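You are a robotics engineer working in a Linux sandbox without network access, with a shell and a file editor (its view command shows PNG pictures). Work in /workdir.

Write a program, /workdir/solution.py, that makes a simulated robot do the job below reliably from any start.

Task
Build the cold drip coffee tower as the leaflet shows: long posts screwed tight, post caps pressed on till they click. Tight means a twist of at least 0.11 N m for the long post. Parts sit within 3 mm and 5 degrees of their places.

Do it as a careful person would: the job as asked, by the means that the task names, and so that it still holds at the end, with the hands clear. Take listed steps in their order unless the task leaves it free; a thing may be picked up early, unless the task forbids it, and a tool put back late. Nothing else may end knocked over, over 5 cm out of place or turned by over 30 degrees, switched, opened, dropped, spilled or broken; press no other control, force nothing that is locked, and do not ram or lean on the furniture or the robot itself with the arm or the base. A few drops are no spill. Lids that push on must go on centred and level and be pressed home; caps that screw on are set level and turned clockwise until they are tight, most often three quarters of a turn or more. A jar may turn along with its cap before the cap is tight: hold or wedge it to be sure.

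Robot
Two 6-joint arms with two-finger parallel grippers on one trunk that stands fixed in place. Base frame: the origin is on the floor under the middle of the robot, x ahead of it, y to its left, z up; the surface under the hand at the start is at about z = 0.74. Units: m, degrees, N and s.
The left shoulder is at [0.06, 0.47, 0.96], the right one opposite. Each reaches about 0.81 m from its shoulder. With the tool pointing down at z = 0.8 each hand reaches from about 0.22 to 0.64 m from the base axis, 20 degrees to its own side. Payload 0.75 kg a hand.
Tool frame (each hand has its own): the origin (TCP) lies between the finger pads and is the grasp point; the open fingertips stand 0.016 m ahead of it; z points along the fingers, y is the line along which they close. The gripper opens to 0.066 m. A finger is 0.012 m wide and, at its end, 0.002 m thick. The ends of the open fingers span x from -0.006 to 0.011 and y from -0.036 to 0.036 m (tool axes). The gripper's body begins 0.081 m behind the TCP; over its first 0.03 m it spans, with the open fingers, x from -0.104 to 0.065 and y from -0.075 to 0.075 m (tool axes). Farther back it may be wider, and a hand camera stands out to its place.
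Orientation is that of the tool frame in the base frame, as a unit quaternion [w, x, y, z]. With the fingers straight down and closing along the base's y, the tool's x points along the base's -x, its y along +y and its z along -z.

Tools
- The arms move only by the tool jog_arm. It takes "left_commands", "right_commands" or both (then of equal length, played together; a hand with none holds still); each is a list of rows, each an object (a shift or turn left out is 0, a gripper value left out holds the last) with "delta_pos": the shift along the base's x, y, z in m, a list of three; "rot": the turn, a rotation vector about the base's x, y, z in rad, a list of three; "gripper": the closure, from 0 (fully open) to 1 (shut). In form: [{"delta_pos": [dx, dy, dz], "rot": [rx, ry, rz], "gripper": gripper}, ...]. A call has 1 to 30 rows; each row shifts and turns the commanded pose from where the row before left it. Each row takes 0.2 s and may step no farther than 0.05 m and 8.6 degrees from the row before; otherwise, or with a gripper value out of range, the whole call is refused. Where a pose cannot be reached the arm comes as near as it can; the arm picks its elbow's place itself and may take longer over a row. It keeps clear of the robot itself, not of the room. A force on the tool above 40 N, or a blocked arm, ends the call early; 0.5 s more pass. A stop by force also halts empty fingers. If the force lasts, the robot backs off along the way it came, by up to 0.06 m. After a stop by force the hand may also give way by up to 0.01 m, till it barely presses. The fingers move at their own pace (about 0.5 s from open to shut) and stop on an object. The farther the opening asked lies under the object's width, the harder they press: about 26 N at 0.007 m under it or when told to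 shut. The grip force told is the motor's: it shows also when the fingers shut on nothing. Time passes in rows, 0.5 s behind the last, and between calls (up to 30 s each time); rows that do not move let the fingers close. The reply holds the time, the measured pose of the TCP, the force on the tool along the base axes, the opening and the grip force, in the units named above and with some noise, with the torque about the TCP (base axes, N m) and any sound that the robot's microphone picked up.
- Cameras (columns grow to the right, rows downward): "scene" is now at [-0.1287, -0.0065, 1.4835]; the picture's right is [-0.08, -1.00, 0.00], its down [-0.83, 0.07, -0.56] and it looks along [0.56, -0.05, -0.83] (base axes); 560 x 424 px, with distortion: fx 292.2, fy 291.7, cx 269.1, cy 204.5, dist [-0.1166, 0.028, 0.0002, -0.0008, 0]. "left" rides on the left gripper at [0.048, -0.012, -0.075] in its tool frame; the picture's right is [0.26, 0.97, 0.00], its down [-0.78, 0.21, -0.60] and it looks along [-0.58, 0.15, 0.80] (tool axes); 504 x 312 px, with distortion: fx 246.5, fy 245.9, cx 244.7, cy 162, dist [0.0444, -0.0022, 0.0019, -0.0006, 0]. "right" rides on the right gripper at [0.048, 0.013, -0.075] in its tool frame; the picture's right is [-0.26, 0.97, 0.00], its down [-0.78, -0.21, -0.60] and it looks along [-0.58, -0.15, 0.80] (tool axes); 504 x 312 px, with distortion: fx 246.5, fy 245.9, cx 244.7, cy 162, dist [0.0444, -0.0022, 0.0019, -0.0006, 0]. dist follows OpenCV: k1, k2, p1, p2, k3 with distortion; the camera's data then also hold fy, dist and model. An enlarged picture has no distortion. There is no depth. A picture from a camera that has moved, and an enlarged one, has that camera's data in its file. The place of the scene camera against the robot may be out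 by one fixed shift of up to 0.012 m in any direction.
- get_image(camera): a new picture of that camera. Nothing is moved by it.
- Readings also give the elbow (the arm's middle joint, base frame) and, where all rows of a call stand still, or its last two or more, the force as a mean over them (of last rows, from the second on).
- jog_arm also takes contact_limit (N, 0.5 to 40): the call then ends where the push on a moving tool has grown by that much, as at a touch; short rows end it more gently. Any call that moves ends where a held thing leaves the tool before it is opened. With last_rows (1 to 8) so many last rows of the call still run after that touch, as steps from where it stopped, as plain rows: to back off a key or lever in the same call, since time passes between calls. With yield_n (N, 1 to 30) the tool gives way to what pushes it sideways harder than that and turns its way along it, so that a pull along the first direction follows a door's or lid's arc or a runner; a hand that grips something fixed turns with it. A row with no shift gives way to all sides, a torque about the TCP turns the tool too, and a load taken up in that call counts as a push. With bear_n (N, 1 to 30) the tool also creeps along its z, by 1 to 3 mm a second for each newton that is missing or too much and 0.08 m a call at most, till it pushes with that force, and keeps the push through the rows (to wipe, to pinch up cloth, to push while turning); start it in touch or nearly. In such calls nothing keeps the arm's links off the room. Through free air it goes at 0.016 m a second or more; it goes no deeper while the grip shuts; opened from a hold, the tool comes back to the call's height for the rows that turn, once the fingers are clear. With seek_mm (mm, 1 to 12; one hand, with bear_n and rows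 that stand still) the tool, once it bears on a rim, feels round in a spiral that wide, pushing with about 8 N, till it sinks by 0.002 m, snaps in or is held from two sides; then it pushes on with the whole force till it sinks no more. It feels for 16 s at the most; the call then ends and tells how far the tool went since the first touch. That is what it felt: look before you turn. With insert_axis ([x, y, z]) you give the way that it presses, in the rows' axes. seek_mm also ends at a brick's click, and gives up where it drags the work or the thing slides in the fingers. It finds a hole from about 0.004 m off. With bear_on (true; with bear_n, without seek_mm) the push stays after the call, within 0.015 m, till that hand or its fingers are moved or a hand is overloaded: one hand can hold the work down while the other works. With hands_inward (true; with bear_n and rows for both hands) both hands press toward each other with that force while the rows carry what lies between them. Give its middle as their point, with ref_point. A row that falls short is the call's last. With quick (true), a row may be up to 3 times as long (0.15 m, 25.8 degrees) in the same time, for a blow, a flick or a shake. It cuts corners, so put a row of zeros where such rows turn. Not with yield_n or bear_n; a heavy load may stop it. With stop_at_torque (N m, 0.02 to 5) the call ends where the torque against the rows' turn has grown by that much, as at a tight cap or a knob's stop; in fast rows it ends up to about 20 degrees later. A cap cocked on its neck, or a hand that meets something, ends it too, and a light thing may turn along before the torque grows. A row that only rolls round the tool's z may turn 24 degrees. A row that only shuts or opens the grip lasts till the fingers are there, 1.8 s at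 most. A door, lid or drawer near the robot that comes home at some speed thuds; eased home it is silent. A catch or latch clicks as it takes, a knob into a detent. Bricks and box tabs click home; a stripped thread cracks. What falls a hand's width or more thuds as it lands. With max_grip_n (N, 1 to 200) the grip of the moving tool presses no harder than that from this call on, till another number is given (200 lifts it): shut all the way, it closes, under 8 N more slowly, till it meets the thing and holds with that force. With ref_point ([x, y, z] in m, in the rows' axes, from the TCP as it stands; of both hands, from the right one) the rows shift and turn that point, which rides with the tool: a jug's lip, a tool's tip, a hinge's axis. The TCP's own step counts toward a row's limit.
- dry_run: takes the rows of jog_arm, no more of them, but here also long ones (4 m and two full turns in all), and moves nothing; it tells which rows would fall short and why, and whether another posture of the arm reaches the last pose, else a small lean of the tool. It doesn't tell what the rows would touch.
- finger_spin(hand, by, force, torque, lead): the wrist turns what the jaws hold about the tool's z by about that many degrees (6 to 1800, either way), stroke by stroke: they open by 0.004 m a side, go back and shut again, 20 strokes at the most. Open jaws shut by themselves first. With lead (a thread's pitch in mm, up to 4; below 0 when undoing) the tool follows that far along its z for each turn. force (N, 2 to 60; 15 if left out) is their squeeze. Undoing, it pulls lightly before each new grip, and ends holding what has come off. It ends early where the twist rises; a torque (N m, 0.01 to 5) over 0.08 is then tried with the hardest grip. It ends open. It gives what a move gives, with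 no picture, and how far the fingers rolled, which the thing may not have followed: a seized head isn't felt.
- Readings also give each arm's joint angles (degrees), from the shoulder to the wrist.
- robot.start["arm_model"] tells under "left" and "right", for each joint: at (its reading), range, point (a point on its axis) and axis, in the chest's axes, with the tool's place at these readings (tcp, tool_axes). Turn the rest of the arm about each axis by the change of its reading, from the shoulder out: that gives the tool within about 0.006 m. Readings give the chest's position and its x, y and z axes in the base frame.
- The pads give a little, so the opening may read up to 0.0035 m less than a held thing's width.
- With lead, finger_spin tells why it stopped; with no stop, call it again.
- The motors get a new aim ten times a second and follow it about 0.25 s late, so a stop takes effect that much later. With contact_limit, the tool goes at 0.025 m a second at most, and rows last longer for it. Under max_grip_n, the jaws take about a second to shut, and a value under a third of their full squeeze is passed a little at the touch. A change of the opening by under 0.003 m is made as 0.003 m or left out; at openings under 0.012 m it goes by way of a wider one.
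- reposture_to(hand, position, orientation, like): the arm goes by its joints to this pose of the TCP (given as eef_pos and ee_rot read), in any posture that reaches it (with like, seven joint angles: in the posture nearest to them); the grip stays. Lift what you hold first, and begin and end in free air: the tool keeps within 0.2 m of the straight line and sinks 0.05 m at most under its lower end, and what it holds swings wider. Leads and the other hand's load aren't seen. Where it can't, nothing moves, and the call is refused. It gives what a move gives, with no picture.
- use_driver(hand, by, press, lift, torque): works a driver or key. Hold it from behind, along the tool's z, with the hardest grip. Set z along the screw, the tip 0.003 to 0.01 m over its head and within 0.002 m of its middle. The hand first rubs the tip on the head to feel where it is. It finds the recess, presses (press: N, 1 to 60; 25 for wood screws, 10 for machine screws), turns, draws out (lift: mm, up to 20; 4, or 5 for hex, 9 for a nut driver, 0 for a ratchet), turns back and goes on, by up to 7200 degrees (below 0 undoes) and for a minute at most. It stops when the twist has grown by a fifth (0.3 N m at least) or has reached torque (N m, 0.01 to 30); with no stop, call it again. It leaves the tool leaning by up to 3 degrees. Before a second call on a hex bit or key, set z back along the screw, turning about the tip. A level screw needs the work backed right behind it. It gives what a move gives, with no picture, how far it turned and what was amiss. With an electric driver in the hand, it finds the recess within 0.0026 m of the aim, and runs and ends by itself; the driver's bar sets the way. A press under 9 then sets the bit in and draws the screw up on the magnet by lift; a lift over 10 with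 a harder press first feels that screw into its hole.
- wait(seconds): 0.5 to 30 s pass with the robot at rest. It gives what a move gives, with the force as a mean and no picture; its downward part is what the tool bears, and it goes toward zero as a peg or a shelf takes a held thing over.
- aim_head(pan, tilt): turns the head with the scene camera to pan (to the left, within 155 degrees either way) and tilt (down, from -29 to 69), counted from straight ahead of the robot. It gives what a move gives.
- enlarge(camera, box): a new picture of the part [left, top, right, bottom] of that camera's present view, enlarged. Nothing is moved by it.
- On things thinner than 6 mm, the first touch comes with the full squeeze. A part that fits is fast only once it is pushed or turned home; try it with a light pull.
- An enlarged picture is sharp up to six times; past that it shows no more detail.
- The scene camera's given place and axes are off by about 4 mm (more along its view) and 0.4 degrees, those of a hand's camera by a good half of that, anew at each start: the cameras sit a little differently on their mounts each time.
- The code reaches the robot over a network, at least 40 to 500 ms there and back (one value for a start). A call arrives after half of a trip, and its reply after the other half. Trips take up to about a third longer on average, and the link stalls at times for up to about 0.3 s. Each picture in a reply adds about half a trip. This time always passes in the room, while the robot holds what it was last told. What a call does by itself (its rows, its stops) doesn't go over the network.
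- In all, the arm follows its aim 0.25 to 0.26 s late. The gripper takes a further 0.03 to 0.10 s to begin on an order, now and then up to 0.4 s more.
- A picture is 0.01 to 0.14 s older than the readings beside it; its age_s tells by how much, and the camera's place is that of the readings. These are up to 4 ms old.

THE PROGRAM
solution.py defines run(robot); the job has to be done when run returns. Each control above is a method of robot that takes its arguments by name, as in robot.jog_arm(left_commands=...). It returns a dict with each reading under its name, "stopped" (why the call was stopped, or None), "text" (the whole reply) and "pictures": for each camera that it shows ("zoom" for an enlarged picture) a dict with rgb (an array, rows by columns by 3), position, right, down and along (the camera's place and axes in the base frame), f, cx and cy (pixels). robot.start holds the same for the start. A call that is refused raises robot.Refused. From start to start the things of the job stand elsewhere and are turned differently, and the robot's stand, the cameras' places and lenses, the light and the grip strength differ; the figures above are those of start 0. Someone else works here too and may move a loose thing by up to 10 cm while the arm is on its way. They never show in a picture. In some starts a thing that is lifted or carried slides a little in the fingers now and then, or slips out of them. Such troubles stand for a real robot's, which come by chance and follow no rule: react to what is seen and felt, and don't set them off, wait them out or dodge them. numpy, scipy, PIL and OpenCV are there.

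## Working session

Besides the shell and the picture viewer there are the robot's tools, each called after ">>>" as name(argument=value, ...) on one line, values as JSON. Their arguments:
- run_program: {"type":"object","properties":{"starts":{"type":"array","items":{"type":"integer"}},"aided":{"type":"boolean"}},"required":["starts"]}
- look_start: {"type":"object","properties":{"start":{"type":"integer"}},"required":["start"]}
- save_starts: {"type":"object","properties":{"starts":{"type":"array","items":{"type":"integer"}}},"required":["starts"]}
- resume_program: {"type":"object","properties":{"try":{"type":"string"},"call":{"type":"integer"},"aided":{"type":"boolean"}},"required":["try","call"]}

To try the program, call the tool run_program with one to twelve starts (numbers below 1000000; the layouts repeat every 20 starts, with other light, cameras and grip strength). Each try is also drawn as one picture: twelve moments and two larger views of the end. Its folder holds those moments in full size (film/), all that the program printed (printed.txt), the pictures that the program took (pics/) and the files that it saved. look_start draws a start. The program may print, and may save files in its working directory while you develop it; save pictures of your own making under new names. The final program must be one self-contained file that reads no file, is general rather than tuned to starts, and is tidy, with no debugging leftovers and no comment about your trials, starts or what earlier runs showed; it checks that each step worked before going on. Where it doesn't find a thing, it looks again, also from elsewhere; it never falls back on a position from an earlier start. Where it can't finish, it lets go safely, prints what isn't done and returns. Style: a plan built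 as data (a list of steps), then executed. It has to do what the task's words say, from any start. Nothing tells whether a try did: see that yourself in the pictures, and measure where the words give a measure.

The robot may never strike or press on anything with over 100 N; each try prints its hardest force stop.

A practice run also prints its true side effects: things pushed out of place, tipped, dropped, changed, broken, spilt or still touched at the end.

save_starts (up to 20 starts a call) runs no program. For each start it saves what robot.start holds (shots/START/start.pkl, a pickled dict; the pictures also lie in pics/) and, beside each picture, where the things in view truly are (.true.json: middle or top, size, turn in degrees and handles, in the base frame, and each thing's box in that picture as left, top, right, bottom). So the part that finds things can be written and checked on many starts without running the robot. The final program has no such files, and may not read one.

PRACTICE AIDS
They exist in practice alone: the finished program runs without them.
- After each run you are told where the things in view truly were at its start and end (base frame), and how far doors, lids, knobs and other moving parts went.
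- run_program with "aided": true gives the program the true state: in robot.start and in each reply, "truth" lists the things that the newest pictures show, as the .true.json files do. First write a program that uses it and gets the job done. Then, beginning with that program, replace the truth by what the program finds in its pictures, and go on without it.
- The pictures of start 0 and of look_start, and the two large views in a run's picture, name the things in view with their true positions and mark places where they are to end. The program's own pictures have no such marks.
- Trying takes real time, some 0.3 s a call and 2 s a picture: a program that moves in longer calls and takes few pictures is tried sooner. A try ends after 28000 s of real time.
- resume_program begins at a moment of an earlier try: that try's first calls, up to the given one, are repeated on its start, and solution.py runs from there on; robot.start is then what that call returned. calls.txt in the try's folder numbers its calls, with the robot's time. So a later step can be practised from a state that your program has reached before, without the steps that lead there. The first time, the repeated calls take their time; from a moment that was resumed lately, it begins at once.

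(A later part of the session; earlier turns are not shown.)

```bash
cd /workdir; cat src/c_world.py src/d_vision.py
```

```text
# ---------------------------------------------------------------- what is known of the robot and the parts

JOINT_ERROR = np.r_[1.0, 1.0, 1.0, 2.5, 2.5, 2.5, 1.5, 1.5, 3.0, 3.0] * DEG
JOINT_DRIFT = np.r_[0.03, 0.03, 0.04, 0.08, 0.08, 0.08, 0, 0, 0, 0] * DEG
FREE = 1e3


class World:
    """A Kalman filter over the errors of the arms and cameras and the poses of all parts.

    Each arm has an offset for every joint and a sag under gravity for four of them. Poses come with their
    slope: the twist, in the base frame, that each entry of the state gives them.
    """

    def __init__(self):
        self.state, self.cov = np.zeros(0), np.zeros((0, 0))
        self.parts = []
        self.arm_error = {side: self.extend(np.diag(JOINT_ERROR ** 2)) for side in SIDES}
        self.camera_error = {side: self.extend(spread(0.3, 2)) for side in SIDES}
        self.camera_error["scene"] = self.extend(spread(0.5, 9))
        self.shake = self.extend(spread(0, 0))
        self.table = Part("table", np.eye(4), None, self.extend(spread((0.1, 0.1, 0), (0, 0, 1.5))))
        self.reading, self.joints, self.gap = {}, {}, {}

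    def extend(self, cov):
        slot = slice(len(self.state), len(self.state) + len(cov))
        self.state = np.pad(self.state, (0, len(cov)))
        self.cov = np.pad(self.cov, (0, len(cov)))
        self.cov[slot, slot] = cov
        return slot

    def renew(self, slot, cov):
        self.state[slot] = self.cov[slot] = self.cov[:, slot] = 0
        self.cov[slot, slot] = cov

    def add(self, kind, where, cov):
        part = Part(kind, where, self.table, self.extend(cov))
        self.parts.append(part)
        return part

    def restart(self, part, where, cov):
        """Forgets what was known of the part and puts it on the table anew."""
        part.local, part.carrier = where, self.table
        self.renew(part.slot, cov)

    def loosen(self, part, cov):
        self.cov[part.slot, part.slot] += cov

    def note_arm(self, side, reading, joints, gap):
        if side in self.joints:
            slot = self.arm_error[side]
            self.cov[slot, slot] += np.diag(JOINT_DRIFT ** 2) * min(norm(joints - self.joints[side]) / (30 * DEG), 2)
        self.reading[side], self.joints[side], self.gap[side] = reading, joints, gap

    def correction(self, side, q):
        """What turns the read pose of a hand into its true pose at these joint angles, and its slope."""
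        tool, twists = forward(side, q)
        weight_at = tool[:3, 3] - 0.11 * tool[:3, 2]
        levers = twists[5] + twists[0] * weight_at[1] - twists[1] * weight_at[0]
        terms = np.c_[np.eye(6), np.diag(levers)[:, 1:5]]
        slot = self.arm_error[side]
        true_tool, twists = forward(side, q + terms @ self.state[slot])
        slope = np.zeros((6, len(self.state)))
        slope[:, slot] = twists @ terms
        return true_tool @ inverse(tool), slope

    def reading_for(self, side, tool):
        """What the arm reads when its tool truly has this pose."""
        reading = tool
        for _ in range(4):
            reading = inverse(self.correction(side, joints_for(side, reading))[0]) @ tool
        return reading

    def frame(self, thing):
        """The pose and slope of a part, a hand or (None) the room."""
        if thing is None:
            return np.eye(4), np.zeros((6, len(self.state)))
        if thing in SIDES:
            fix, slope = self.correction(thing, self.joints[thing])
            return fix @ self.reading[thing], slope
        outer, slope = self.frame(thing.carrier)
        where = outer @ thing.local
        slope[:, thing.slot] += adjoint(where)
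        return where, slope

    def where(self, thing):
        return self.frame(thing)[0]

    def camera(self, picture):
        """The pose and slope of the camera that took the picture."""
        fix, slope = self.frame(None)
        if picture.camera in SIDES:
            fix, slope = self.correction(picture.camera, self.joints[picture.camera])
        where = fix @ picture.given
        for slot in (self.camera_error[picture.camera], self.shake):
            where = where @ from_twist(self.state[slot])
            slope[:, slot] += adjoint(where)
        return where, slope

    def relative(self, part, frame):
        """The part's pose in another frame, and its slope as a twist in the part's own frame."""
        where, slope = self.frame(part)
        return inverse(frame[0]) @ where, adjoint(inverse(where)) @ (slope - frame[1])

    def learn(self, slope, information, pull, noise=0):
        """Takes in a measurement of slope @ state, given by its information matrix and vector."""
        cross = self.cov @ slope.T
        gain = cross @ np.linalg.inv(np.eye(len(slope)) + information @ (slope @ cross + noise))
        self.state += gain @ pull
        self.cov -= gain @ information @ cross.T
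        self.cov = (self.cov + self.cov.T) / 2
        for part in self.parts + [self.table]:
            part.local = part.local @ from_twist(self.state[part.slot])
            self.state[part.slot] = 0

    def tie(self, part, thing, wanted, cov):
        """Takes in that the part lies at the wanted pose in the thing's frame."""
        now, slope = self.relative(part, self.frame(thing))
        information = np.linalg.inv(cov)
        self.learn(slope, information, information @ to_twist(inverse(now) @ wanted))

    def hand_over(self, part, carrier):
        """From now on the part moves with this carrier."""
        local, slope = self.relative(part, self.frame(carrier))
        change = np.eye(len(self.state))
        change[part.slot] = slope
        self.cov = change @ self.cov @ change.T
        part.local, part.carrier = local, carrier

    def held_by(self, side):
        return next((part for part in self.parts if part.carrier == side), None)

    def of_kind(self, kind):
        return [part for part in self.parts if part.kind == kind]


# ---------------------------------------------------------------- fitting outlines to pictures

PICTURE_SIZE = {"scene": (560, 424), "left": (504, 312), "right": (504, 312)}
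DIRECTIONS = 8


def camera_pose(data):
    u, _, v = np.linalg.svd(np.array([data["right"], data["down"], data["along"]]).T)
    m = pose(data["position"])
    m[:3, :3] = u @ v
    return m


class Picture:
    """A picture without distortion, with its camera's pose as the robot gave it."""

    def __init__(self, camera, rgb, given, focal, centre):
        self.camera, self.rgb, self.given, self.focal, self.centre = camera, rgb, given, focal, np.array(centre)
        self.smooth = cv2.GaussianBlur(rgb.astype(np.float32), (0, 0), 0.7)
        self.size = np.array(rgb.shape[1::-1])
        self.edge_maps = {}

    def pixels(self, points):
        return self.focal * points[..., :2] / np.maximum(points[..., 2:], 5 * MM) + self.centre

    def shows(self, pixels):
        return np.all((pixels > 2) & (pixels < self.size - 3), axis=-1)

    def sample(self, pixels):
        return cv2.remap(self.smooth, pixels.astype(np.float32), None, cv2.INTER_LINEAR,
                         borderMode=cv2.BORDER_REPLICATE)

    def edges_near(self, pixels, normals, reach):
        """For each pixel, the offset along its normal to the likeliest edge, and that edge's clearness (0 to 1)."""
        step = max(0.5, reach / 12)
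        offsets = np.arange(-reach - 2 * step, reach + 2.01 * step, step)
        line = pixels[:, None] + offsets[:, None] * normals[:, None]
        tangents = (normals @ [[0, 1], [-1, 0]])[:, None]
        profile = sum(self.sample(line + k * tangents) for k in (-2.4, -1.2, 0, 1.2, 2.4)) / 5
        level = np.sqrt(profile.mean(axis=(1, 2)) + 15)[:, None]
        slope = norm(profile[:, 2:] - profile[:, :-2]) / level / max(2 * step, 1) ** 0.5
        before, here, after, offsets = slope[:, :-2], slope[:, 1:-1], slope[:, 2:], offsets[2:-2]
        merit = np.where((here >= after) & (here > before),
                         np.minimum(here, 1.2) * np.exp(-0.5 * (offsets / (0.6 * reach)) ** 2), 0)
        best = np.arange(len(pixels)), merit.argmax(axis=1)
        a, b, c = before[best], here[best], after[best]
        found = offsets[best[1]] + step / 2 * np.clip((a - c) / np.minimum(a - 2 * b + c, -1e-6), -1, 1)
        return found, np.where(merit[best] > 0, np.clip((b - 0.12) / 0.35, 0, 1), 0)

    def edge_map(self, shrink):
        """For each direction, how much more of an edge there is at each place of the shrunk picture than around it."""
        if shrink not in self.edge_maps:
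            small = cv2.GaussianBlur(self.smooth, (0, 0), 0.4 * shrink)[::shrink, ::shrink]
            level = np.sqrt(cv2.blur(small.mean(axis=2), (7, 7)) + 15)
            gx, gy = cv2.Sobel(small, -1, 1, 0) / 8, cv2.Sobel(small, -1, 0, 1) / 8
            xx, xy, yy = (gx * gx).sum(axis=2), (gx * gy).sum(axis=2), (gy * gy).sum(axis=2)
            maps = []
            for a in np.arange(DIRECTIONS) * np.pi / DIRECTIONS:
                square = np.maximum(xx * np.cos(a) ** 2 + xy * np.sin(2 * a) + yy * np.sin(a) ** 2, 0)
                strength = np.minimum(np.sqrt(square) / level, 0.7) * (square / (xx + yy + 1e-3)) ** 2
                strength = strength.astype(np.float32)
                maps.append(cv2.GaussianBlur(strength, (0, 0), 1.0) - 0.7 * cv2.GaussianBlur(strength, (0, 0), 4))
            self.edge_maps[shrink] = np.array(maps)
        return self.edge_maps[shrink]

    def match(self, pixels, normals, shrink):
        """How well each of a stack of outlines, all with these normals, lies on edges."""
        maps = self.edge_map(shrink)
        directions = np.round(np.arctan2(normals[:, 1], normals[:, 0]) / np.pi * DIRECTIONS).astype(int) % DIRECTIONS
        x, y = np.moveaxis(np.clip(pixels / shrink + 0.5, 0, np.array(maps.shape[:0:-1]) - 1).astype(int), -1, 0)
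        return (maps[directions, y, x] * self.shows(pixels)).mean(axis=-1)


@dataclass
class Outline:
    """The visible edge points of a shape, their pixels and normals, and how a twist moves them along the normals."""
    points: np.ndarray
    pixels: np.ndarray
    normals: np.ndarray
    slope: np.ndarray


@dataclass
class Fit:
    """A shape's pose in a camera's frame. support is the share of its visible outline that lies on edges."""
    where: np.ndarray
    information: np.ndarray
    pull: np.ndarray
    support: float
    count: int
    surprise: float

    @property
    def good(self):
        return self.support > 0.6 + 3 / self.count and self.surprise < 5.5

    def evidence(self, cov):
        """The log likelihood of the fit, up to a constant, if the pose was as unsure as cov says."""
        widening = np.eye(6) + self.information @ cov
        return (self.pull @ cov @ np.linalg.solve(widening, self.pull) - np.linalg.slogdet(widening)[1]) / 2


def visible_outline(picture, shape, where, blockers=()):
    eye = inverse(where)[:3, 3]
    points, tangents = shape.outline(eye)
    seen = apply(where, points)
    keep = (seen[:, 2] > 15 * MM) & picture.shows(picture.pixels(seen)) & ~shape.hides(points, eye)
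    for other, into_other in blockers:
        keep[keep] = ~other.hides(apply(into_other, seen[keep]), into_other[:3, 3], grown=1.0)
    points, seen = points[keep], seen[keep]
    pixels = picture.pixels(seen)
    along = picture.pixels(seen + 1e-4 * tangents[keep] @ where[:3, :3].T) - pixels
    normals = along @ [[0, 1], [-1, 0]] / (norm(along)[:, None] + 1e-12)
    push = np.c_[normals, -(normals * seen[:, :2]).sum(axis=1) / seen[:, 2]] * picture.focal / seen[:, 2:]
    push = push @ where[:3, :3]
    return Outline(points, pixels, normals, np.c_[np.cross(points, push), push])


def likely_twists(picture, outline, expected, cov):
    """Searches a grid over the poses that cov allows. Gives the best few, and the grid's step in pixels."""
    root = np.linalg.cholesky(cov)
    _, sizes, axes = np.linalg.svd(outline.slope @ root / np.sqrt(len(outline.slope)), full_matrices=False)
    step = 1.0
    while np.prod(2 * np.floor(3.3 * sizes / step) + 1) > 12000:
        step *= 1.15
    cells = np.stack(np.meshgrid(*[np.arange(-n, n + 1) for n in np.floor(3.3 * sizes / step)]), -1).reshape(-1, 6)
    sigmas = cells * step / (sizes + 1e-9)
    cells, sigmas = cells[norm(sigmas) < 3.6], sigmas[norm(sigmas) < 3.6]
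    twists = sigmas @ axes @ root.T
    few = slice(None, None, 1 + len(outline.points) // 90)
    moved = outline.points[few] @ Rotation.from_rotvec(twists[:, :3]).as_matrix().transpose(0, 2, 1)
    pixels = picture.pixels(apply(expected, moved + twists[:, None, 3:]))
    score = picture.match(pixels, outline.normals[few], int(min(step + 0.3, 5))) * np.exp(-0.03 * norm(sigmas) ** 2)
    best = []
    while len(best) < 3 and score.max() > -1:
        best.append(twists[score.argmax()])
        score[norm(cells - cells[score.argmax()]) < 2.5] = -1
    return best, step


def refine(picture, shape, expected, prior, blockers, twist, reach):
    """Gauss-Newton steps from a first twist, looking for edges ever nearer to the outline."""
    for _ in range(10):
        outline = visible_outline(picture, shape, expected @ from_twist(twist), blockers)
        count, slope = len(outline.points), outline.slope
        if count < 14:
            return None
        tolerance = np.hypot(0.9, 0.25 * MM * np.median(norm(slope[:, 3:])))
        reach = max(reach, 2 * tolerance)
        offsets, clear = picture.edges_near(outline.pixels, outline.normals, reach)
        weights = clear / (1 + (offsets / (0.3 * reach)) ** 2) / (0.45 * tolerance) ** 2 * min(1, 50 / count)
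        information = slope.T @ (slope * weights[:, None])
        pull = information @ twist + slope.T @ (weights * offsets)
        change = np.linalg.solve(prior + information, pull) - twist
        twist = twist + change
        if reach <= 2.1 * tolerance and abs(slope @ change).max() < 0.15 * tolerance:
            break
        reach *= 0.7
    support = np.mean(np.minimum(2 * clear, 1) * (abs(offsets - slope @ change) < tolerance))
    return Fit(expected @ from_twist(twist), information, pull, support, count, np.sqrt(twist @ prior @ twist))


def fit_outline(picture, shape, expected, cov, blockers=()):
    """Fits the shape near its expected pose, which is as unsure as cov says. None if too little of it shows."""
    outline = visible_outline(picture, shape, expected, blockers)
    if len(outline.points) < 14:
        return None
    doubt = np.sqrt(np.percentile(((outline.slope @ cov) * outline.slope).sum(axis=1), 80))
    starts = [(np.zeros(6), min(3 * doubt, 6))]
    if doubt > 2:
        twists, step = likely_twists(picture, outline, expected, cov)
        starts += [(twist, min(2 + 2 * step, 14)) for twist in twists]
    fits = [refine(picture, shape, expected, np.linalg.inv(cov), blockers, *start) for start in starts]
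    return max(filter(None, fits), default=None,
               key=lambda fit: (fit.support - 0.4) * fit.count ** 0.25 - 0.006 * fit.surprise ** 2)


def fit_noise(shape, where):
    """The error that a fit keeps however many edge points it has; it is largest along the line of sight."""
    sight = inverse(where)[:3, 3] - shape.middle
    noise = spread(np.degrees(0.15 * MM / shape.size), 0.08)
    noise[3:, 3:] += np.outer(sight, sight) * (0.12 * MM / shape.size) ** 2
    to_foot = adjoint(pose(shape.middle))
    return to_foot @ noise @ to_foot.T


def robot_blocks(world, camera):
    """The blocks of the robot that a camera may see, with their poses."""
    blocks = []
    for side in SIDES:
        hand = world.where(side)
        blocks += [(block, hand @ where) for block, where in finger_blocks(world.gap[side])]
        if side != camera:
            shoulder, elbow, wrist = links(side, world.joints[side])
            blocks += [(block, hand) for block in BODY_BLOCKS]
            blocks += [(LINK_BLOCK, frame_along(shoulder, elbow)), (LINK_BLOCK, frame_along(elbow, wrist))]
    return blocks


def blockers_among(solids, camera, shape, where):
    """Those of the solids that may stand between the camera and the shape, each with the camera's pose in its frame."""
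    eye = camera[:3, 3]
    sight = apply(where, shape.middle) - eye
    found = []
    for solid, place in solids:
        offset = apply(place, solid.middle) - eye
        if norm(offset - sight * np.clip(offset @ sight / (sight @ sight), 0, 1)) < shape.size + solid.size:
            found.append((solid, inverse(place) @ camera))
    return found


def observe(world, picture, parts, slack):
    """Learns from each of the parts whose outline fits the picture well, and gives {part: fit} for all that
    should show. slack holds, for some parts, how far they may have moved since they were last seen."""
    world.renew(world.shake, spread(0.04, 0.1))
    robot = robot_blocks(world, picture.camera)
    fits = {}
    for part in parts:
        camera = world.camera(picture)
        expected, slope = world.relative(part, camera)
        middle = apply(expected, part.shape.middle)
        scale = picture.focal / max(middle[2], 0.02)
        off_centre = norm(picture.pixels(middle) - picture.size / 2)
        if middle[2] < 0 or off_centre > 360 + scale * part.shape.size or scale * MM < 1.1:
            continue
        others = [(other.shape, world.where(other)) for other in world.parts if other is not part and other.kind != "mat"]
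        blockers = blockers_among(robot + others, camera[0], part.shape, camera[0] @ expected)
        noise = fit_noise(part.shape, expected)
        cov = slope @ world.cov @ slope.T + noise
        fit = fit_outline(picture, part.shape, expected, cov + slack.get(part, 0), blockers)
        if fit is None:
            continue
        fits[part] = fit
        moved = fit.good and part in slack and fit.evidence(cov + slack[part]) > fit.evidence(cov) + 2
        trace("fit", picture, part, fit, blockers, moved)
        if moved:
            world.loosen(part, slack[part])
        if fit.good:
            world.learn(slope, fit.information, fit.pull, noise)
    return fits
```

```bash
cd /workdir; cat src/f_planning.py src/g_motion.py
```

```text
# ---------------------------------------------------------------- grasps and paths

PAD_AHEAD = 4 * MM
LEAST_ROOM = 3 * MM
HEADINGS = np.arange(24) * 15 * DEG
LEANS = tuple(np.array([0, 10, 20, 30, 40, 50, -10, -20, -30, -40, -50]) * DEG)
LIFT = 0.035
RELAY_COST = 5.0


def ground_under(world, points):
    height = np.full(points.shape[:-1], TABLE_TOP)
    for mat in world.of_kind("mat"):
        local = apply(inverse(world.where(mat)), points)
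        height[np.all(abs(local[..., :2]) < np.array(mat.shape.slab[:2]) * MM, axis=-1)] = MAT_TOP
    return height + world.where(world.table)[2, 3]


class Obstacles:
    """The things that stand in the room now, apart from the ignored ones."""

    def __init__(self, world, ignored=()):
        self.world = world
        self.things = [(part.shape, world.where(part)) for part in world.parts
                       if part.kind != "mat" and part.carrier not in SIDES and part not in ignored]

    def room(self, points, far=0.04):
        """The distance of each point from the nearest thing, at most far."""
        flat = points.reshape(-1, 3)
        room = np.full(len(flat), far)
        for shape, where in self.things:
            offset = flat - apply(where, shape.middle)
            near = np.flatnonzero(np.einsum("ij,ij->i", offset, offset) < (shape.size + far) ** 2)
            if len(near):
                room[near] = np.minimum(room[near], shape.distance(apply(inverse(where), flat[near])))
        return room.reshape(points.shape[:-1])

    def room_for(self, tools, points, floor_slack=0.0):
        """For each tool pose, the least room around these points of the tool frame."""
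        placed = points @ tools[:, :3, :3].transpose(0, 2, 1) + tools[:, None, :3, 3]
        lowest = placed[np.arange(len(tools)), placed[..., 2].argmin(axis=1)]
        floor = lowest[:, 2] - ground_under(self.world, lowest)
        return np.minimum(self.room(placed).min(axis=1), floor + floor_slack)


def opening_for(shape):
    return min(FULL_OPENING, (shape.grip[1] + 18) * MM)


def grasp_pose(shape, lean):
    """The tool's pose in the frame of a part that it holds with this lean."""
    height = (shape.grip[0] + abs(np.sin(2 * lean))) * MM
    return pose(UP * height) @ about(1, np.pi - lean) @ pose(-UP * PAD_AHEAD)


def stand_off(shape):
    """How far the tool goes back along its z to be clear of the part."""
    return max(shape.height - shape.grip[0] + 30, 50) * MM


def turns_of(shape):
    """The turns about its own z that leave a part looking the same."""
    return np.array([about(2, a) for a in (HEADINGS[::12] if shape.slab else HEADINGS)])


def strain(side, tools):
    """What it costs the arm to hold these tool poses; infinite where it cannot."""
    q = joints_for(side, tools)
    degrees = q / DEG
    cost = ((np.maximum(55 - degrees[..., 2], 0) / 18) ** 2 + (np.maximum(35 - degrees[..., 4], 0) / 12) ** 2
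            + (degrees[..., 3] / 70) ** 2 + (degrees[..., 5] / 130) ** 4)
    return np.where(within_limits(q), cost, np.inf)


def best_stance(obstacles, side, shape, where, lean, rise):
    """The cheapest tool pose for holding a part at this place with this lean: (cost, pose).

    The hand must be able to come in along its z, and to carry the part straight up by rise."""
    tools = where @ turns_of(shape) @ grasp_pose(shape, lean)
    backed = [tools @ pose(-UP * stand_off(shape) * share) for share in (0.4, 1)]
    raised = shifted(tools, UP * rise)
    cost = (strain(side, tools) + strain(side, raised)) / 2 + np.where(strain(side, backed[1]) < np.inf, 0, np.inf)
    points = hand_points(opening_for(shape))
    best = np.inf, None
    for k in np.argsort(cost):
        if cost[k] >= best[0]:
            break
        room = obstacles.room_for(np.array([tools[k], backed[0][k], backed[1][k], raised[k]]), points, 18 * MM).min()
        total = cost[k] + (max(16 * MM - room, 0) / (6 * MM)) ** 2
        if room > LEAST_ROOM and total < best[0]:
            best = total, tools[k]
    return best


def raised(side, q, rise):
    """Joint angles with the tool higher by rise, drawn in towards the shoulder where its reach asks for that."""
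    tool = shifted(forward(side, q)[0], UP * rise)
    wrist = tool[:3, 3] - tool[:3, 2] * HAND - SHOULDER[side]
    reach = np.sqrt(max(0.59 ** 2 - wrist[2] ** 2, 0.01))
    tool[:2, 3] -= wrist[:2] * max(1 - reach / norm(wrist[:2]), 0)
    return np.clip(joints_for(side, tool), JOINT_LOW, JOINT_HIGH)


def interpolate(side, corners, step, turn):
    """Joint angles along straight lines through the corners, at most a step and a turn of the tool apart."""
    path = []
    for a, b in zip(corners, corners[1:]):
        tools = [forward(side, a + (b - a) * share)[0] for share in np.linspace(0, 1, 7)]
        size = max(max(norm(m[:3, 3] - n[:3, 3]) / step, norm(rotation_vector(m[:3, :3] @ n[:3, :3].T)) / turn)
                   for m, n in zip(tools, tools[1:]))
        count = max(int(np.ceil(6 * size)), 1)
        path += [a + (b - a) * (k + 1) / count for k in range(count)]
    return path


def plan_path(world, side, goal):
    """Corners, as joint angles, of a clear way from where the arm is to the goal angles."""
    obstacles, start = Obstacles(world), world.joints[side]
    points = hand_points(world.gap[side])
    held = world.held_by(side)
    if held:
        points = np.vstack([points, apply(held.local, held.shape.skin())])
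    heights = [forward(side, q)[0][2, 3] for q in (start, goal)]
    ways = [[start, goal]]
    for extra in (0.0, 0.04, 0.09, 0.15, 0.22, 0.3):
        top = max(heights) + extra
        ways.append([start, raised(side, start, top - heights[0]), raised(side, goal, top - heights[1]), goal])
    best = np.inf, None
    for corners in ways:
        path = interpolate(side, corners, 15 * MM, 6 * DEG)
        tools = np.array([world.correction(side, q)[0] @ forward(side, q)[0] for q in path])
        room = obstacles.room_for(tools, points, 5 * MM)
        forearms = np.array([np.linspace(*links(side, q)[1:], 8) for q in path[::2]])
        arm_room = obstacles.room(forearms, far=0.08).min() - 0.04
        cost = len(path) + ((np.maximum(30 * MM - room, 0) / (5 * MM)) ** 2).sum()
        if room.min() > min(LEAST_ROOM, room[0] - MM, room[-1] - MM) and arm_room > 0 and cost < best[0]:
            best = cost, corners
        if room.min() >= 30 * MM and arm_room > 0:
            break
    if best[1] is None:
        raise Setback(f"no clear way for the {side} arm")
    return best[1]


@dataclass
class Leg:
    """One carry: the hand, its pose in the part's frame as it takes it, and the part's pose as it is put down."""
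    cost: float
    side: str
    grasp: np.ndarray
    end: np.ndarray
    relay: bool = False


def stances(obstacles, shape, where, grips, rise):
    """{(side, lean): (cost, tool pose)} for those of the grips that work at this place."""
    found = {grip: best_stance(obstacles, grip[0], shape, where, grip[1], rise) for grip in grips}
    return {grip: stance for grip, stance in found.items() if stance[0] < np.inf}


def cheapest_leg(shape, start, takes, puts):
    legs = []
    for side, lean in takes.keys() & puts.keys():
        (take_cost, take), (put_cost, put) = takes[side, lean], puts[side, lean]
        cost = take_cost + put_cost + (lean / (40 * DEG)) ** 2 * (2 if shape.slab else 1)
        legs.append(Leg(cost, side, inverse(start) @ take, put @ inverse(grasp_pose(shape, lean))))
    return min(legs, key=lambda leg: leg.cost, default=None)


def free_spots(world, obstacles, shape):
    """Poses on the mat where the part can stand clear of everything else, nearest to both arms first."""
    mat = world.of_kind("mat")[0]
    half = np.array(mat.shape.slab[:2]) * MM - 6 * MM
    grid = np.stack(np.meshgrid(*[np.arange(-h, h, 0.02) for h in half], [mat.shape.height * MM]), -1).reshape(-1, 3)
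    places = apply(world.where(mat), grid)
    turns = HEADINGS[:12:2] if shape.slab else [0]
    spots = np.array([pose(place, UP * turn) for place in places for turn in turns])
    points = shape.skin() @ spots[:, :3, :3].transpose(0, 2, 1) + spots[:, None, :3, 3]
    on_mat = np.all(abs(apply(inverse(world.where(mat)), points)[..., :2]) < half, axis=(1, 2))
    spots, room = spots[on_mat], obstacles.room(points[on_mat]).min(axis=1)
    return spots[room > 12 * MM], room[room > 12 * MM]


def plan_leg(world, part, goal, rise, leans):
    """How to carry the part to its goal, or else to a spot on the mat from which it can be taken there."""
    shape, start, obstacles = part.shape, world.where(part), Obstacles(world, [part])
    grips = [(side, lean) for side in SIDES for lean in LEANS]
    takes = stances(obstacles, shape, start, grips, LIFT)
    puts = stances(obstacles, shape, goal, [grip for grip in grips if grip[1] in leans], rise)
    best = cheapest_leg(shape, start, takes, puts)
    if takes and puts and (best is None or best.cost > RELAY_COST):
        spots, room = free_spots(world, obstacles, shape)
        crowding = (np.maximum(30 * MM - room, 0) / (12 * MM)) ** 2
        bound = crowding + sum(np.min([strain(side, spots[:, None] @ turns_of(shape) @ grasp_pose(shape, lean)).min(axis=1)
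                                       + (lean / (40 * DEG)) ** 2 for side, lean in group], axis=0) for group in (takes, puts))
        for k in np.argsort(bound)[:40]:
            if bound[k] + RELAY_COST >= (best.cost if best else np.inf):
                break
            there = stances(obstacles, shape, spots[k], takes.keys() | puts.keys(), LIFT)
            first, second = cheapest_leg(shape, start, takes, there), cheapest_leg(shape, spots[k], there, puts)
            if first and second:
                first.cost, first.relay = first.cost + second.cost + crowding[k] + RELAY_COST, True
                best = first if best is None or first.cost < best.cost else best
    if best is None:
        raise Setback(f"no way to carry the {part.kind}")
    return best


# ---------------------------------------------------------------- driving the robot

STIFFNESS = np.array([130.0, 190.0, 190.0, 45.0, 90.0, 40.0])
STIR = 0.06 * DEG


def joint_lead(side, q, ways):
    """How far the joints' commands must lead them when they last moved these ways (-1 to 1)."""
    reach = norm((links(side, q)[2] - SHOULDER[side])[:2])
    friction = np.array([0.07, 1.4 * reach, 0.38, 0.16, 0.2, 0.04])
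    return (ways * friction + [0, -1.2 * reach, 0.3, 0, -0.8, 0]) * DEG


def read_pose(reply, side):
    w, *axis = reply[side + "_ee_rot"]
    angle = 2 * np.arctan2(norm(axis), w)
    return pose(reply[side + "_eef_pos"], np.array(axis) / norm(axis) * angle)


def read_joints(reply, side):
    angles = np.array(reply[side + "_joint angles"])[[0, 1, 3, 4, 5, 6]] * DEG
    return angles * ([-1, 1, 1, -1, 1, -1] if side == "left" else 1)


class Rig:
    """The robot and what it knows. aim is each arm's commanded pose, ways how each joint last moved."""

    def __init__(self, robot):
        self.robot, self.world = robot, World()
        self.lenses = robot.start["pictures"]
        self.note(robot.start)
        self.mount = {side: inverse(self.world.reading[side]) @ camera_pose(self.lenses[side]) for side in SIDES}
        self.scene_pose = camera_pose(self.lenses["scene"])
        self.ways = {side: np.zeros(6) for side in SIDES}
        self.aim = {}
        for side in SIDES:
            self.rest_aim(side)

    def note(self, reply):
        for side in SIDES:
            self.world.note_arm(side, read_pose(reply, side), read_joints(reply, side), reply[side + "_finger_gap"])
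        self.reply = reply
        return reply

    def send(self, side, aims, closure=None, **options):
        """Plays commanded poses, one a row. Gives why the robot stopped early, or None."""
        rows = []
        for aim in aims:
            last = self.aim[side]
            shift, turn = aim[:3, 3] - last[:3, 3], rotation_vector(aim[:3, :3] @ last[:3, :3].T)
            count = int(max(norm(shift) / 0.049, norm(turn) / (8.5 * DEG))) + 1
            rows += [{"delta_pos": (shift / count).tolist(), "rot": (turn / count).tolist()} for _ in range(count)]
            self.aim[side] = aim
        if closure is not None:
            rows[0]["gripper"] = closure
        for first in range(0, len(rows), 30):
            reply = self.note(self.robot.jog_arm(**{side + "_commands": rows[first:first + 30]}, **options))
            if reply["stopped"]:
                self.rest_aim(side)
                return reply["stopped"]
        return None

    def rest_aim(self, side):
        """Takes the arm to be at rest and free, so that its command is its reading plus the friction lag."""
        self.aim[side] = self.command(side, joints_for(side, self.world.reading[side]))

    def command(self, side, q):
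        return forward(side, q + joint_lead(side, q, self.ways[side]))[0]

    def follow(self, side, path, free=True):
        """Moves through joint angles, leading each joint by its friction so that it ends where it should."""
        at = joints_for(side, self.world.reading[side])
        aims = []
        for q in path:
            moves = abs(q - at) > STIR
            self.ways[side] = np.where(moves, np.sign(q - at), self.ways[side])
            at = np.where(moves, q, at)
            aims.append(self.command(side, q))
        stopped = self.send(side, aims + aims[-1:])
        trace("follow", self, side, path)
        if free:
            self.rest_aim(side)
        if stopped:
            raise Setback(f"the {side} arm was stopped: {stopped}")

    def angles(self, side, tool):
        """The joint readings at which the tool truly has this pose."""
        q = joints_for(side, self.world.reading_for(side, tool))
        if q[2] < ELBOW_OFFSET + 3 * DEG or abs(q[5]) > 174.5 * DEG:
            raise Setback(f"a pose is out of reach of the {side} arm")
        return q

    def travel(self, side, tool):
        """Goes to a tool pose by a way that is clear of all known things."""
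        path = interpolate(side, plan_path(self.world, side, self.angles(side, tool)), 0.04, 7.5 * DEG)
        last = path[-2] if len(path) > 1 else self.world.joints[side]
        self.follow(side, path[:-1] + [last + (path[-1] - last) * share for share in (0.55, 0.85, 1)])

    def slide(self, side, tool, step=10 * MM, free=True):
        """Goes to a tool pose along a straight line."""
        start = self.world.where(side)
        away = to_twist(inverse(start) @ tool)
        count = int(max(norm(away[3:]) / step, norm(away[:3]) / (4 * DEG))) + 1
        self.follow(side, [self.angles(side, between(start, tool, (k + 1) / count)) for k in range(count)], free)

    def home_in(self, side, tool, point=np.zeros(3), sideways=0.5 * MM, upright=1.5 * MM, tries=4):
        """Corrects the tool's pose until a point of the tool frame is this near to where it should be."""
        for _ in range(tries):
            off = apply(self.world.where(side), point) - apply(tool, point)
            if norm(off[:2]) < sideways and abs(off[2]) < upright:
                return
            self.slide(side, tool)

    def set_fingers(self, side, gap):
        if abs(self.world.gap[side] - gap) > 2.5 * MM:
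            self.send(side, [self.aim[side]] * 2, closure=float(1 - gap / FULL_OPENING))
        return self.world.gap[side]

    def park(self, side):
        tool = tool_at(SHOULDER[side] + [0.25, 0, 0.15])
        if norm(self.world.where(side)[:3, 3] - tool[:3, 3]) > 0.04:
            self.travel(side, tool)

    def camera_now(self, camera):
        if camera == "scene":
            return self.scene_pose @ from_twist(self.world.state[self.world.camera_error[camera]])
        return self.world.where(camera) @ self.mount[camera]

    def take(self, camera, middle, zoom):
        """An enlarged picture around a pixel of the camera's plain view."""
        size = np.array(PICTURE_SIZE[camera])
        corner = np.clip(middle - size / zoom / 2, 0, size - size / zoom)
        box = [int(round(v)) for v in np.r_[corner, corner + size / zoom]]
        data = self.robot.enlarge(camera=camera, box=box)["pictures"]["zoom"]
        return Picture(camera, data["rgb"], camera_pose(data), data["f"], (data["cx"], data["cy"]))

    def plain_pixels(self, camera, points):
        lens = self.lenses[camera]
        seen = apply(inverse(self.camera_now(camera)), points)
        rays = np.clip(seen[:, :2] / np.maximum(seen[:, 2:], 0.01), -1.2, 1.2)
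        square = (rays ** 2).sum(axis=1, keepdims=True)
        k1, k2 = lens.get("dist", (0, 0))[:2]
        return lens["f"] * rays * (1 + k1 * square + k2 * square ** 2) + [lens["cx"], lens["cy"]]

    def look(self, camera, subjects, border=14, slack=None):
        """Takes a picture framed on these parts and learns from everything in it."""
        world = self.world
        size = np.array(PICTURE_SIZE[camera])
        points = np.vstack([apply(world.where(part), part.shape.skin()) for part in subjects])
        pixels = np.clip(self.plain_pixels(camera, points), 0, size)
        low, high = pixels.min(axis=0), pixels.max(axis=0)
        zoom = np.clip((size / (high - low + 2 * border)).min(), *((4.5, 6) if camera == "scene" else (1, 2.5)))
        picture = self.take(camera, (low + high) / 2, zoom)
        order = sorted(world.parts, key=lambda part: (part.carrier in SIDES, -part.shape.size))
        fits = observe(world, picture, [part for part in order if part.kind not in ("mat", "leaflet", "peg")], slack or {})
        trace("look", self, picture, subjects)
        return {part: fit.good for part, fit in fits.items()}
```

```bash
cd /workdir; cat src/h_skills.py dev/devtools.py dev/x2.py dev/mk.sh dev/common.py dev/ov.py; grep -E "torques|CALL|before grip" runs/010_start2/log.txt | cut -c1-330
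```

```text
# ---------------------------------------------------------------- skills

NUDGED = spread((0.1, 0.1, 3), (5, 5, 0.1))
SHIFTED = spread((1.5, 1.5, 4), (6, 6, 1.5))


def in_part_frame(part, cov):
    """A covariance about a hand's grip point, in the tool's axes, as one of the held part's own twist."""
    carry = adjoint(inverse(part.local) @ pose(UP * PAD_AHEAD))
    return carry @ cov @ carry.T


def slipped(part):
    return in_part_frame(part, spread((1, 6, 1), (4, 0.3, 6)))


def looking_at(rig, side, point, lean, roll, distance):
    """A tool pose from which the hand's camera sees the point above the fingertips."""
    heading = np.arctan2(*(point - SHOULDER[side])[1::-1])
    tool = tool_at(np.zeros(3), heading, lean) @ about(2, roll)
    return shifted(tool, point - apply(tool @ rig.mount[side], np.array([0, -0.38, 0.92]) * distance))


def calibrate(rig, side):
    """Looks at the parts from several sides, which shows the errors of the arm and of its camera."""
    world = rig.world
    obstacles, base = Obstacles(world), world.of_kind("base")[0]
    large = [part for part in world.parts if part.kind in ("base", "shelf", "carafe", "filter cup", "water cup", "long post")]
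    large.sort(key=lambda part: norm(world.where(part)[:3, 3] - world.where(base)[:3, 3]))
    for lean, roll in ((10, 0), (30, 0), (15, 70), (30, 160), (15, -70), (-10, 0)):
        for part in large:
            tool = looking_at(rig, side, apply(world.where(part), part.shape.middle), lean * DEG, roll * DEG, 0.25)
            if strain(side, tool) < 6 and obstacles.room_for(tool[None], hand_points(FULL_OPENING))[0] > 0.025:
                rig.travel(side, tool)
                rig.look(side, [part], border=45)
                break


def close_on(rig, side, part):
    """Shuts the fingers and checks that they hold the part."""
    world = rig.world
    gap = rig.set_fingers(side, 0)
    if not -5 < gap / MM - part.shape.grip[1] < 2:
        raise Setback(f"the fingers did not close on the {part.kind}")
    world.hand_over(part, side)
    world.loosen(part, in_part_frame(part, spread((0.7, 0.3, 1), (0.3, 1, 0.3))))


def pick_up(rig, side, part, grasp):
    world = rig.world
    planned = world.where(part)

    def tool(back):
        return world.where(part) @ grasp @ pose(-UP * back)

    def check():
        if not rig.look(side, [part], 40, {part: SHIFTED}).get(part) or norm((world.where(part) - planned)[:3, 3]) > 0.012:
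            raise Setback(f"the {part.kind} is not where it was")

    back = stand_off(part.shape)
    rig.travel(side, tool(back))
    rig.set_fingers(side, opening_for(part.shape))
    check()
    rig.slide(side, tool(back - 10 * MM))
    rig.slide(side, tool(4 * MM))
    check()
    rig.slide(side, tool(0), step=2 * MM)
    rig.home_in(side, tool(0), sideways=0.8 * MM, tries=2)
    close_on(rig, side, part)
    rig.look(side, [part], 40)
    hand = world.where(side)
    rig.slide(side, shifted(hand, UP * 14 * MM), step=3 * MM)
    rig.slide(side, shifted(hand, UP * LIFT))
    check_hold(rig, side, part)


def check_hold(rig, side, part, others=()):
    """Makes sure that the part is still in the hand, and finds how it sits there."""
    if rig.world.gap[side] < (part.shape.grip[1] - 6) * MM:
        raise Setback(f"the {part.kind} has slipped out")
    slack = {part: slipped(part), **{other: NUDGED for other in others if other.kind == "base"}}
    seen = [rig.look(camera, [part, *others], 20, slack).get(part) for camera in (side, "scene")]
    if not any(seen):
        raise Setback(f"the {part.kind} does not show in the hand")


def wiggle(rig, side, tool, radius):
    """Feels around a tool pose in a spiral, with the wrist alone."""
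    q = rig.angles(side, tool)
    here, twists = forward(side, q)
    point = apply(here, rig.world.held_by(side).local[:3, 3])
    moves = (twists[3:] + np.cross(twists[:3].T, point).T)[:2, [0, 4]]
    path = []
    for k in range(1, 25):
        offset = radius * min(0.25 + k / 20, 1) * np.array([np.cos(k * np.pi / 4), np.sin(k * np.pi / 4)])
        path.append(q.copy())
        path[-1][[0, 4]] += np.linalg.lstsq(moves, offset, rcond=0.2)[0]
    rig.follow(side, path + [q], free=False)


def lower_into(rig, side, part, seat, depth, around):
    """Lowers the held part into its seat. seat() is its pose there, depth how far it goes in."""
    world = rig.world

    def tool(height):
        return shifted(seat(), UP * height) @ inverse(part.local)

    def height():
        return (world.where(part) - seat())[2, 3]

    rig.travel(side, tool(depth + 20 * MM))
    check_hold(rig, side, part, around)
    rig.slide(side, tool(depth + 9 * MM), step=4 * MM)
    for attempt in range(3):
        check_hold(rig, side, part, around)
        for above in (6, 3):
            rig.slide(side, tool(depth + above * MM), step=2 * MM)
        rig.home_in(side, tool(depth + 2.5 * MM), part.local[:3, 3], upright=2.5 * MM, tries=3)
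        trace("aligned", to_twist(inverse(seat()) @ world.where(part)) / U)
        for stage in sorted({max(depth - 7 * MM, -3 * MM), max(depth - 20 * MM, -3 * MM), -3 * MM}, reverse=True):
            rig.slide(side, tool(stage), step=2 * MM, free=False)
            trace("stage", round(stage / MM), to_twist(inverse(seat()) @ world.where(part)) / U)
            if height() > max(stage, -MM) + 3 * MM:
                wiggle(rig, side, tool(stage), 2.5 * MM)
                trace("wiggled", to_twist(inverse(seat()) @ world.where(part)) / U)
            if height() > max(stage, -MM) + 4 * MM:
                break
        else:
            return
        rig.slide(side, tool(depth + 9 * MM), step=3 * MM)
    raise Setback(f"the {part.kind} does not go into its place")


def relax(rig, side):
    """Takes the push off the arm, so that it stays where it is when the fingers open."""
    rig.ways[side][:] = 0
    rig.send(side, [rig.command(side, joints_for(side, rig.world.reading[side]))])


def let_go(rig, side, part, carrier):
    world = rig.world
    relax(rig, side)
    world.hand_over(part, carrier)
    rig.set_fingers(side, opening_for(part.shape))
    rig.rest_aim(side)
    world.loosen(part, spread(1, 1))


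def back_off(rig, side, part):
    rig.slide(side, rig.world.where(side) @ pose(-UP * stand_off(part.shape)))


# ======== dev only
import pickle, time, threading, os, sys, traceback
np.set_printoptions(precision=2,suppress=True,linewidth=220)
KIND={'drip tower base':'base','small carafe':'carafe','tower shelf':'shelf','wooden lid':'lid','post cap':'cap','grey drying mat':'mat','coffee tower leaflet':'leaflet'}
U=np.repeat([DEG,MM],3)
_L=[]; _REC=[]; _N=[0]; VERBOSE=globals().get('VERBOSE',1)
os.makedirs('ov',exist_ok=True)
_LOG=open('log.txt','w',buffering=1)
def log(*a): print('[%d %.0f]'%(len(_CALLS),_T[0]),*a,file=_LOG)
_CALLS=[]; _T=[0]
def trace(what,*a):
    if what=='fit': _L.append(a[1:])
    elif what=='look':
        rig,pic,subj=a; w=rig.world
        im=pic.rgb.copy()
        for part,fit,bl,mv in _L:
            for x,y in visible_outline(pic,part.shape,fit.where,bl).pixels: cv2.circle(im,(int(x*16),int(y*16)),10,(0,255,0) if fit.good else (255,0,0),-1,cv2.LINE_AA,4)
        cv2.imwrite('ov/%03d.jpg'%len(_CALLS),im[:,:,::-1],[cv2.IMWRITE_JPEG_QUALITY,88])
        log('look',pic.camera,int(pic.focal),' '.join('%s%s%s:%.2f/%d/%.1f'%('MOVED ' if mv else '' if f.good else '!','*' if p in subj else '',p.kind.replace(' ','')[:6],f.support,f.count,f.surprise) for p,f,bl,mv in _L))
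        _REC.append(dict(call=len(_CALLS),camera=pic.camera,given=pic.given,focal=pic.focal,centre=pic.centre,joints=dict(w.joints),reading=dict(w.reading),gap=dict(w.gap),cam=w.camera(pic)[0],
            parts=[(p.kind,w.where(p),p.carrier if p.carrier in SIDES else None) for p in w.parts],fits=[(w.parts.index(p) if p in w.parts else -1,f.where,f.support,f.count,f.good) for p,f,bl,mv in _L]))
        _L.clear()
    elif what=='follow':
        rig,side,path=a; r=rig.world.reading[side]; q=joints_for(side,r); want=forward(side,path[-1])[0]
        log('  move',side,len(path),'q',np.round(q/DEG).astype(int),'dq',(q-path[-1])/DEG,'dp',np.round((r-want)[:3,3]/MM,1),'w',''.join('-0+'[int(v)+1] for v in rig.ways[side]),'F',np.round(rig.reply[side+'_wrist_force']).astype(int),rig.reply['stopped'] or '')
    else: log(what,*a)
class Spy:
    def __init__(s,r): s._r=r; s.start=r.start; s.Refused=r.Refused; s.truth=r.start.get('truth')
    def __getattr__(s,n):
        f=getattr(s._r,n)
        def g(**k):
            r=f(**k); _T[0]=r.get('time_s',_T[0])
            if r.get('truth'): s.truth=r['truth']
            _CALLS.append((n,k,{a:b for a,b in r.items() if a!='pictures'}))
            if n not in('jog_arm','enlarge','get_image') or r.get('stopped') or 'sound' in r['text'] or len(k)>1 and n=='jog_arm': log('CALL',n,{a:b for a,b in k.items() if 'commands' not in a},' | '.join(l for l in r['text'].split('\n') if not l.startswith(('left_','right_','chest','head pan','time_s','truth'))))
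            return r
        return g
def true_pose(t):
    return pose(np.array(t['centre'])-[0,0,t['size'][2]/2],[0,0,t['yaw']*DEG])
def seed_from_truth(rig):
    w=rig.world; rig.robot.enlarge(camera='scene',box=[0,0,560,424])
    for t in rig.robot.truth:
        k=KIND.get(t['name'],t['name']); m=true_pose(t)
        if k=='mat': m[2,3]=TABLE_TOP; w.add(k,m,spread(.1,1))
        elif k=='leaflet': w.add(k,pose([t['centre'][0]-.05,t['centre'][1],.873])@about(2,t['yaw']*DEG)@about(0,70*DEG),spread(.1,1))
        elif k=='shelf': w.add(k,m,spread((6,6,2),(2,2,3)))
        elif k in SHAPES: m[2,3]=MAT_TOP; w.add(k,m,spread((.1,.1,2),(2,2,.2)))
    for p in w.of_kind('long post')+w.of_kind('short post'): w.add('peg',p.local.copy(),spread(0,0))
    log('seeded',len(w.parts))
def truth_of(rig,part):
    c=apply(rig.world.where(part),part.shape.middle)
    ts=[t for t in (rig.robot.truth or []) if KIND.get(t['name'],t['name'])==part.kind]
    if not ts: return None
    t=min(ts,key=lambda t:norm(c-t['centre'])); return '%s true %s tilt %s yaw %s est-true %s tilt %.1f'%(part.kind,t['centre'],t['tilt'],t['yaw'],np.round((c-t['centre'])/MM,1),tilt(rig.world.where(part))/DEG)
def calib(w):
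    for h in SIDES: log(h,w.state[w.arm_error[h]]/DEG,'cam',w.state[w.camera_error[h]]/U,'+-',np.sqrt(np.diag(w.cov))[w.camera_error[h]]/U)
    log('scene',w.state[w.camera_error['scene']]/U,'table',to_twist(w.table.local)/U)
_run=run
def run(robot):
    def dump(): pickle.dump(dict(calls=_CALLS,rec=_REC),open('rec.pkl','wb'))
    def bark():
        print('WATCHDOG',flush=True)
        for f in sys._current_frames().values(): traceback.print_stack(f,file=sys.stdout)
        sys.stdout.flush(); dump(); os._exit(3)
    cv2.setNumThreads(1)
    t=threading.Timer(int(globals().get('DOG',2400)),bark); t.daemon=True; t.start(); t0=time.time()
    try: _run(Spy(robot))
    except Exception: traceback.print_exc(file=_LOG); print(traceback.format_exc()[-600:])
    finally: t.cancel(); dump(); log('end real %.0f cpu %.0f'%(time.time()-t0,time.process_time()))
DOG=1200
def run(robot):
    rig=Rig(robot); w=rig.world
    for side in SIDES: rig.park(side)
    seed_from_truth(rig)
    base=w.of_kind('base')[0]
    for p in [base]+w.of_kind('long post')[:1]+w.of_kind('shelf')+w.of_kind('short post')[:1]+w.of_kind('carafe'): rig.look('scene',[p])
    side='left'; calibrate(rig,side); calib(w)
    part=min(w.of_kind('long post'),key=lambda p:norm(w.where(p)[:3,3]-SHOULDER[side]))
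    seat=min([pose([x*MM,0,.0245]) for x in (70,-70)],key=lambda m:norm((w.where(base)@m)[:3,3]-SHOULDER[side]))
    leg=plan_leg(w,part,w.where(base)@seat,.03,[0]); log(leg.cost,leg.side,leg.relay)
    pick_up(rig,side,part,leg.grasp); log(truth_of(rig,part))
    seat=inverse(w.where(base))@leg.end
    off=lambda: to_twist(inverse(w.where(base)@seat)@w.where(part))[[0,1,3,4,5]]/U[[0,1,3,4,5]]
    lower_into(rig,side,part,lambda: w.where(base)@seat,.0095,[base])
    check_hold(rig,side,part,[base]); log('off',off(),truth_of(rig,part))
    def roll(to,step,**kw):
        a=rig.aim[side]; d=to*DEG-joints_for(side,a)[5]; n=int(abs(d)/(step*DEG))+1
        return rig.send(side,[a@about(2,d*(k+1)/n) for k in range(n)]+[a@about(2,d)],**kw)
    def tq(): return (rig.reply[side+'_torque'][2])
    let_go(rig,side,part,base)
    for k in range(7):
        roll(-160,8.4); 
        rig.look(side,[part,base],20,{base:NUDGED,part:SHIFTED}); 
        H=w.where(side); P=w.where(part); tool=frame_along(apply(P,UP*.062),apply(P,-UP)); tool=tool@about(2,rotation_vector((inverse(tool)@H)[:3,:3])[2])
        log('before grip',to_twist(inverse(tool)@H)/U,'off',off(),truth_of(rig,part),truth_of(rig,base))
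        rig.home_in(side,tool,sideways=.6*MM,tries=2)
        rig.set_fingers(side,0); T=[round(tq(),2)]
        rig.ways[side][:]=0
        for a in range(-120,161,40):
            roll(a,8.4); T.append(round(tq(),2))
        log('torques',T,'F',rig.reply[side+'_wrist_force'],'hand',(w.where(side)-tool)[:3,3]/MM)
        rig.set_fingers(side,.036)
        rig.look('scene',[part,base],20,{base:NUDGED,part:SHIFTED}); log('off',off(),truth_of(rig,part),truth_of(rig,base))
    back_off(rig,side,part)
#!/bin/sh
# usage: mk.sh experiment.py
cd /workdir; cat src/[a-y]_*.py "$@" dev/devtools.py > solution.py; python3 -m py_compile solution.py
import sys,pickle,time,glob,json; sys.path.insert(0,'/workdir/dev')
from sheet import sheet
for _f in sorted(glob.glob('/workdir/src/[a-y]_*.py')): exec(compile(open(_f).read(),_f,'exec'))
from scipy.spatial.transform import Rotation as Ro
np.set_printoptions(precision=2,suppress=True,linewidth=220)
KIND={'drip tower base':'base','small carafe':'carafe','tower shelf':'shelf','wooden lid':'lid','post cap':'cap','grey drying mat':'mat','coffee tower leaflet':'leaflet'}
def rpose(r,h):
    w,x,y,z=r[h+'_ee_rot']; m=pose(r[h+'_eef_pos']); m[:3,:3]=Ro.from_quat([x,y,z,w]).as_matrix(); return m
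def rj(r,h): return np.radians(np.array(r[h+'_joint angles'])[[0,1,3,4,5,6]])*([-1,1,1,-1,1,-1] if h=='left' else 1)
L=[]
def trace(what,*a):
    if what=="fit": L.append(a[1:])
def draw(pic,L):
    im=pic.rgb.copy(); im[pic.covered>0]//=2
    for part,fit,ok in L:
        for x,y in visible_outline(pic,part.shape,fit.where)[0]: cv2.circle(im,(int(x*16),int(y*16)),12,(0,255,0) if ok else (255,0,0),-1,cv2.LINE_AA,4)
    return im
U=np.repeat([DEG,MM],3)
import sys,cv2; sys.path.insert(0,'/workdir/dev')
from sheet import sheet
import glob
run=sys.argv[1]; I=[];T=[]
for a in sys.argv[2:]:
    if a[0]=='r': f=glob.glob(f'/workdir/runs/{run}/pics/{int(a[1:]):03d}_*.png')[0]
    else: f=f'/workdir/runs/{run}/ov/{int(a):03d}.jpg'
    I.append(cv2.imread(f)[:,:,::-1]); T.append(a)
sheet(I,3 if len(I)!=4 else 2,'/workdir/pics/a.png',T)
[57 83] before grip [-0.6   0.2  -0.   -4.02 -1.75 -7.79] off [ 0.15  0.18  1.32  0.74 -0.97] long post true [0.461, 0.088, 0.832] tilt 0 yaw -43.0 est-true [ 2.3 -3.2 -1.4] tilt 0.4 base true [0.464, 0.018, 0.765] tilt 0 yaw -87.0 est-true [ 1.8 -2.9 -0.4] tilt 0.2
[68 101] torques [-0.06, 0.08, 0.06, 0.05, 0.04, -0.01, 0.0, 0.03, 0.03] F [-10.4, 9.6, 0.0] hand [ 2.54 -0.03 -0.57]
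[73 113] before grip [-0.12  0.06 -0.    1.51  1.03  1.1 ] off [ 0.05  0.12  1.39  0.77 -1.27] long post true [0.462, 0.088, 0.831] tilt 0 yaw -2.0 est-true [ 1.9 -3.4 -0.5] tilt 0.4 base true [0.465, 0.018, 0.765] tilt 0 yaw -88.0 est-true [ 1.2 -3.  -0.4] tilt 0.3
[84 131] torques [0.01, 0.04, 0.02, 0.05, 0.06, 0.04, 0.06, 0.02, 0.08] F [20.3, -17.9, -2.6] hand [ 1.07  3.29 -1.27]
[89 143] before grip [-0.03  0.23  0.    0.88  1.68  0.46] off [-0.1   0.05  1.2   0.69 -3.25] long post true [0.463, 0.091, 0.83] tilt 0 yaw 35.0 est-true [ 3.2 -3.4 -1.6] tilt 0.2 base true [0.465, 0.021, 0.765] tilt 0 yaw -88.0 est-true [ 2.4 -3.3 -0.4] tilt 0.3
[100 161] torques [0.03, 0.05, 0.06, 0.02, 0.09, 0.01, 0.03, 0.07, -0.01] F [7.5, -6.6, 0.3] hand [ 2.36  0.76 -1.68]
[105 173] before grip [-0.39 -0.47  0.   -2.36 -0.38  9.39] off [-0.09  0.1   0.96  0.65 -3.8 ] long post true [0.465, 0.091, 0.829] tilt 0 yaw 76.0 est-true [ 3.3 -2.9 -1.3] tilt 0.3 base true [0.466, 0.021, 0.765] tilt 0 yaw -89.0 est-true [ 2.7 -3.  -0.6] tilt 0.3
[115 190] CALL jog_arm {} left joints allow a turn about the tool's z of: [70.0, -270.0] | stopped in row 4 (left hand): the held thing left the tool; the commanded pose is now the measured one
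[116 192] torques [-0.01, -0.01, 0.07, 0.24, 0.25, 0.11, 0.01, 0.08, 0.12] F [-2.2, 0.4, 0.1] hand [17.13 12.8   6.59]
[121 203] before grip [ -1.12  -5.6   -0.15  -1.85 -31.55  -5.68] off [ 1.44 -5.79  0.17 -0.31 -4.31] long post true [0.535, 0.067, 0.829] tilt 0 yaw -93.0 est-true [-73.2  24.1  -2.2] tilt 5.8 base true [0.483, 0.02, 0.765] tilt 0 yaw -138.0 est-true [-14.3  -2.   -0.7] tilt 0.3
[132 222] torques [-0.02, -0.01, 0.03, 0.06, 0.02, 0.03, 0.01, 0.0, 0.03] F [12.5, -11.9, -2.6] hand [ 3.51 -3.07  7.09]
[137 234] before grip [-0.01  1.01 -0.    5.46  0.6  -7.37] off [ 1.43 -5.79  0.16 -0.31 -4.31] long post true [0.535, 0.067, 0.829] tilt 0 yaw -93.0 est-true [-73.2  24.1  -2.3] tilt 5.8 base true [0.483, 0.02, 0.765] tilt 0 yaw -138.0 est-true [-14.3  -2.   -0.7] tilt 0.3
[148 252] torques [-0.08, 0.03, 0.04, 0.01, 0.04, 0.01, 0.03, 0.0, 0.06] F [9.1, -8.9, 1.3] hand [-1.37  2.08 -6.98]
[153 264] before grip [-0.82 -0.52 -0.   -2.62  0.59  6.  ] off [ 1.43 -5.79  0.16 -0.31 -4.31] long post true [0.535, 0.067, 0.829] tilt 0 yaw -93.0 est-true [-73.2  24.1  -2.3] tilt 5.8 base true [0.483, 0.02, 0.765] tilt 0 yaw -138.0 est-true [-14.3  -2.   -0.7] tilt 0.3
[164 283] torques [0.03, -0.01, 0.03, 0.02, 0.07, -0.05, 0.04, 0.0, -0.03] F [5.7, -6.7, -3.8] hand [ 2.64 -4.8   7.93]
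```

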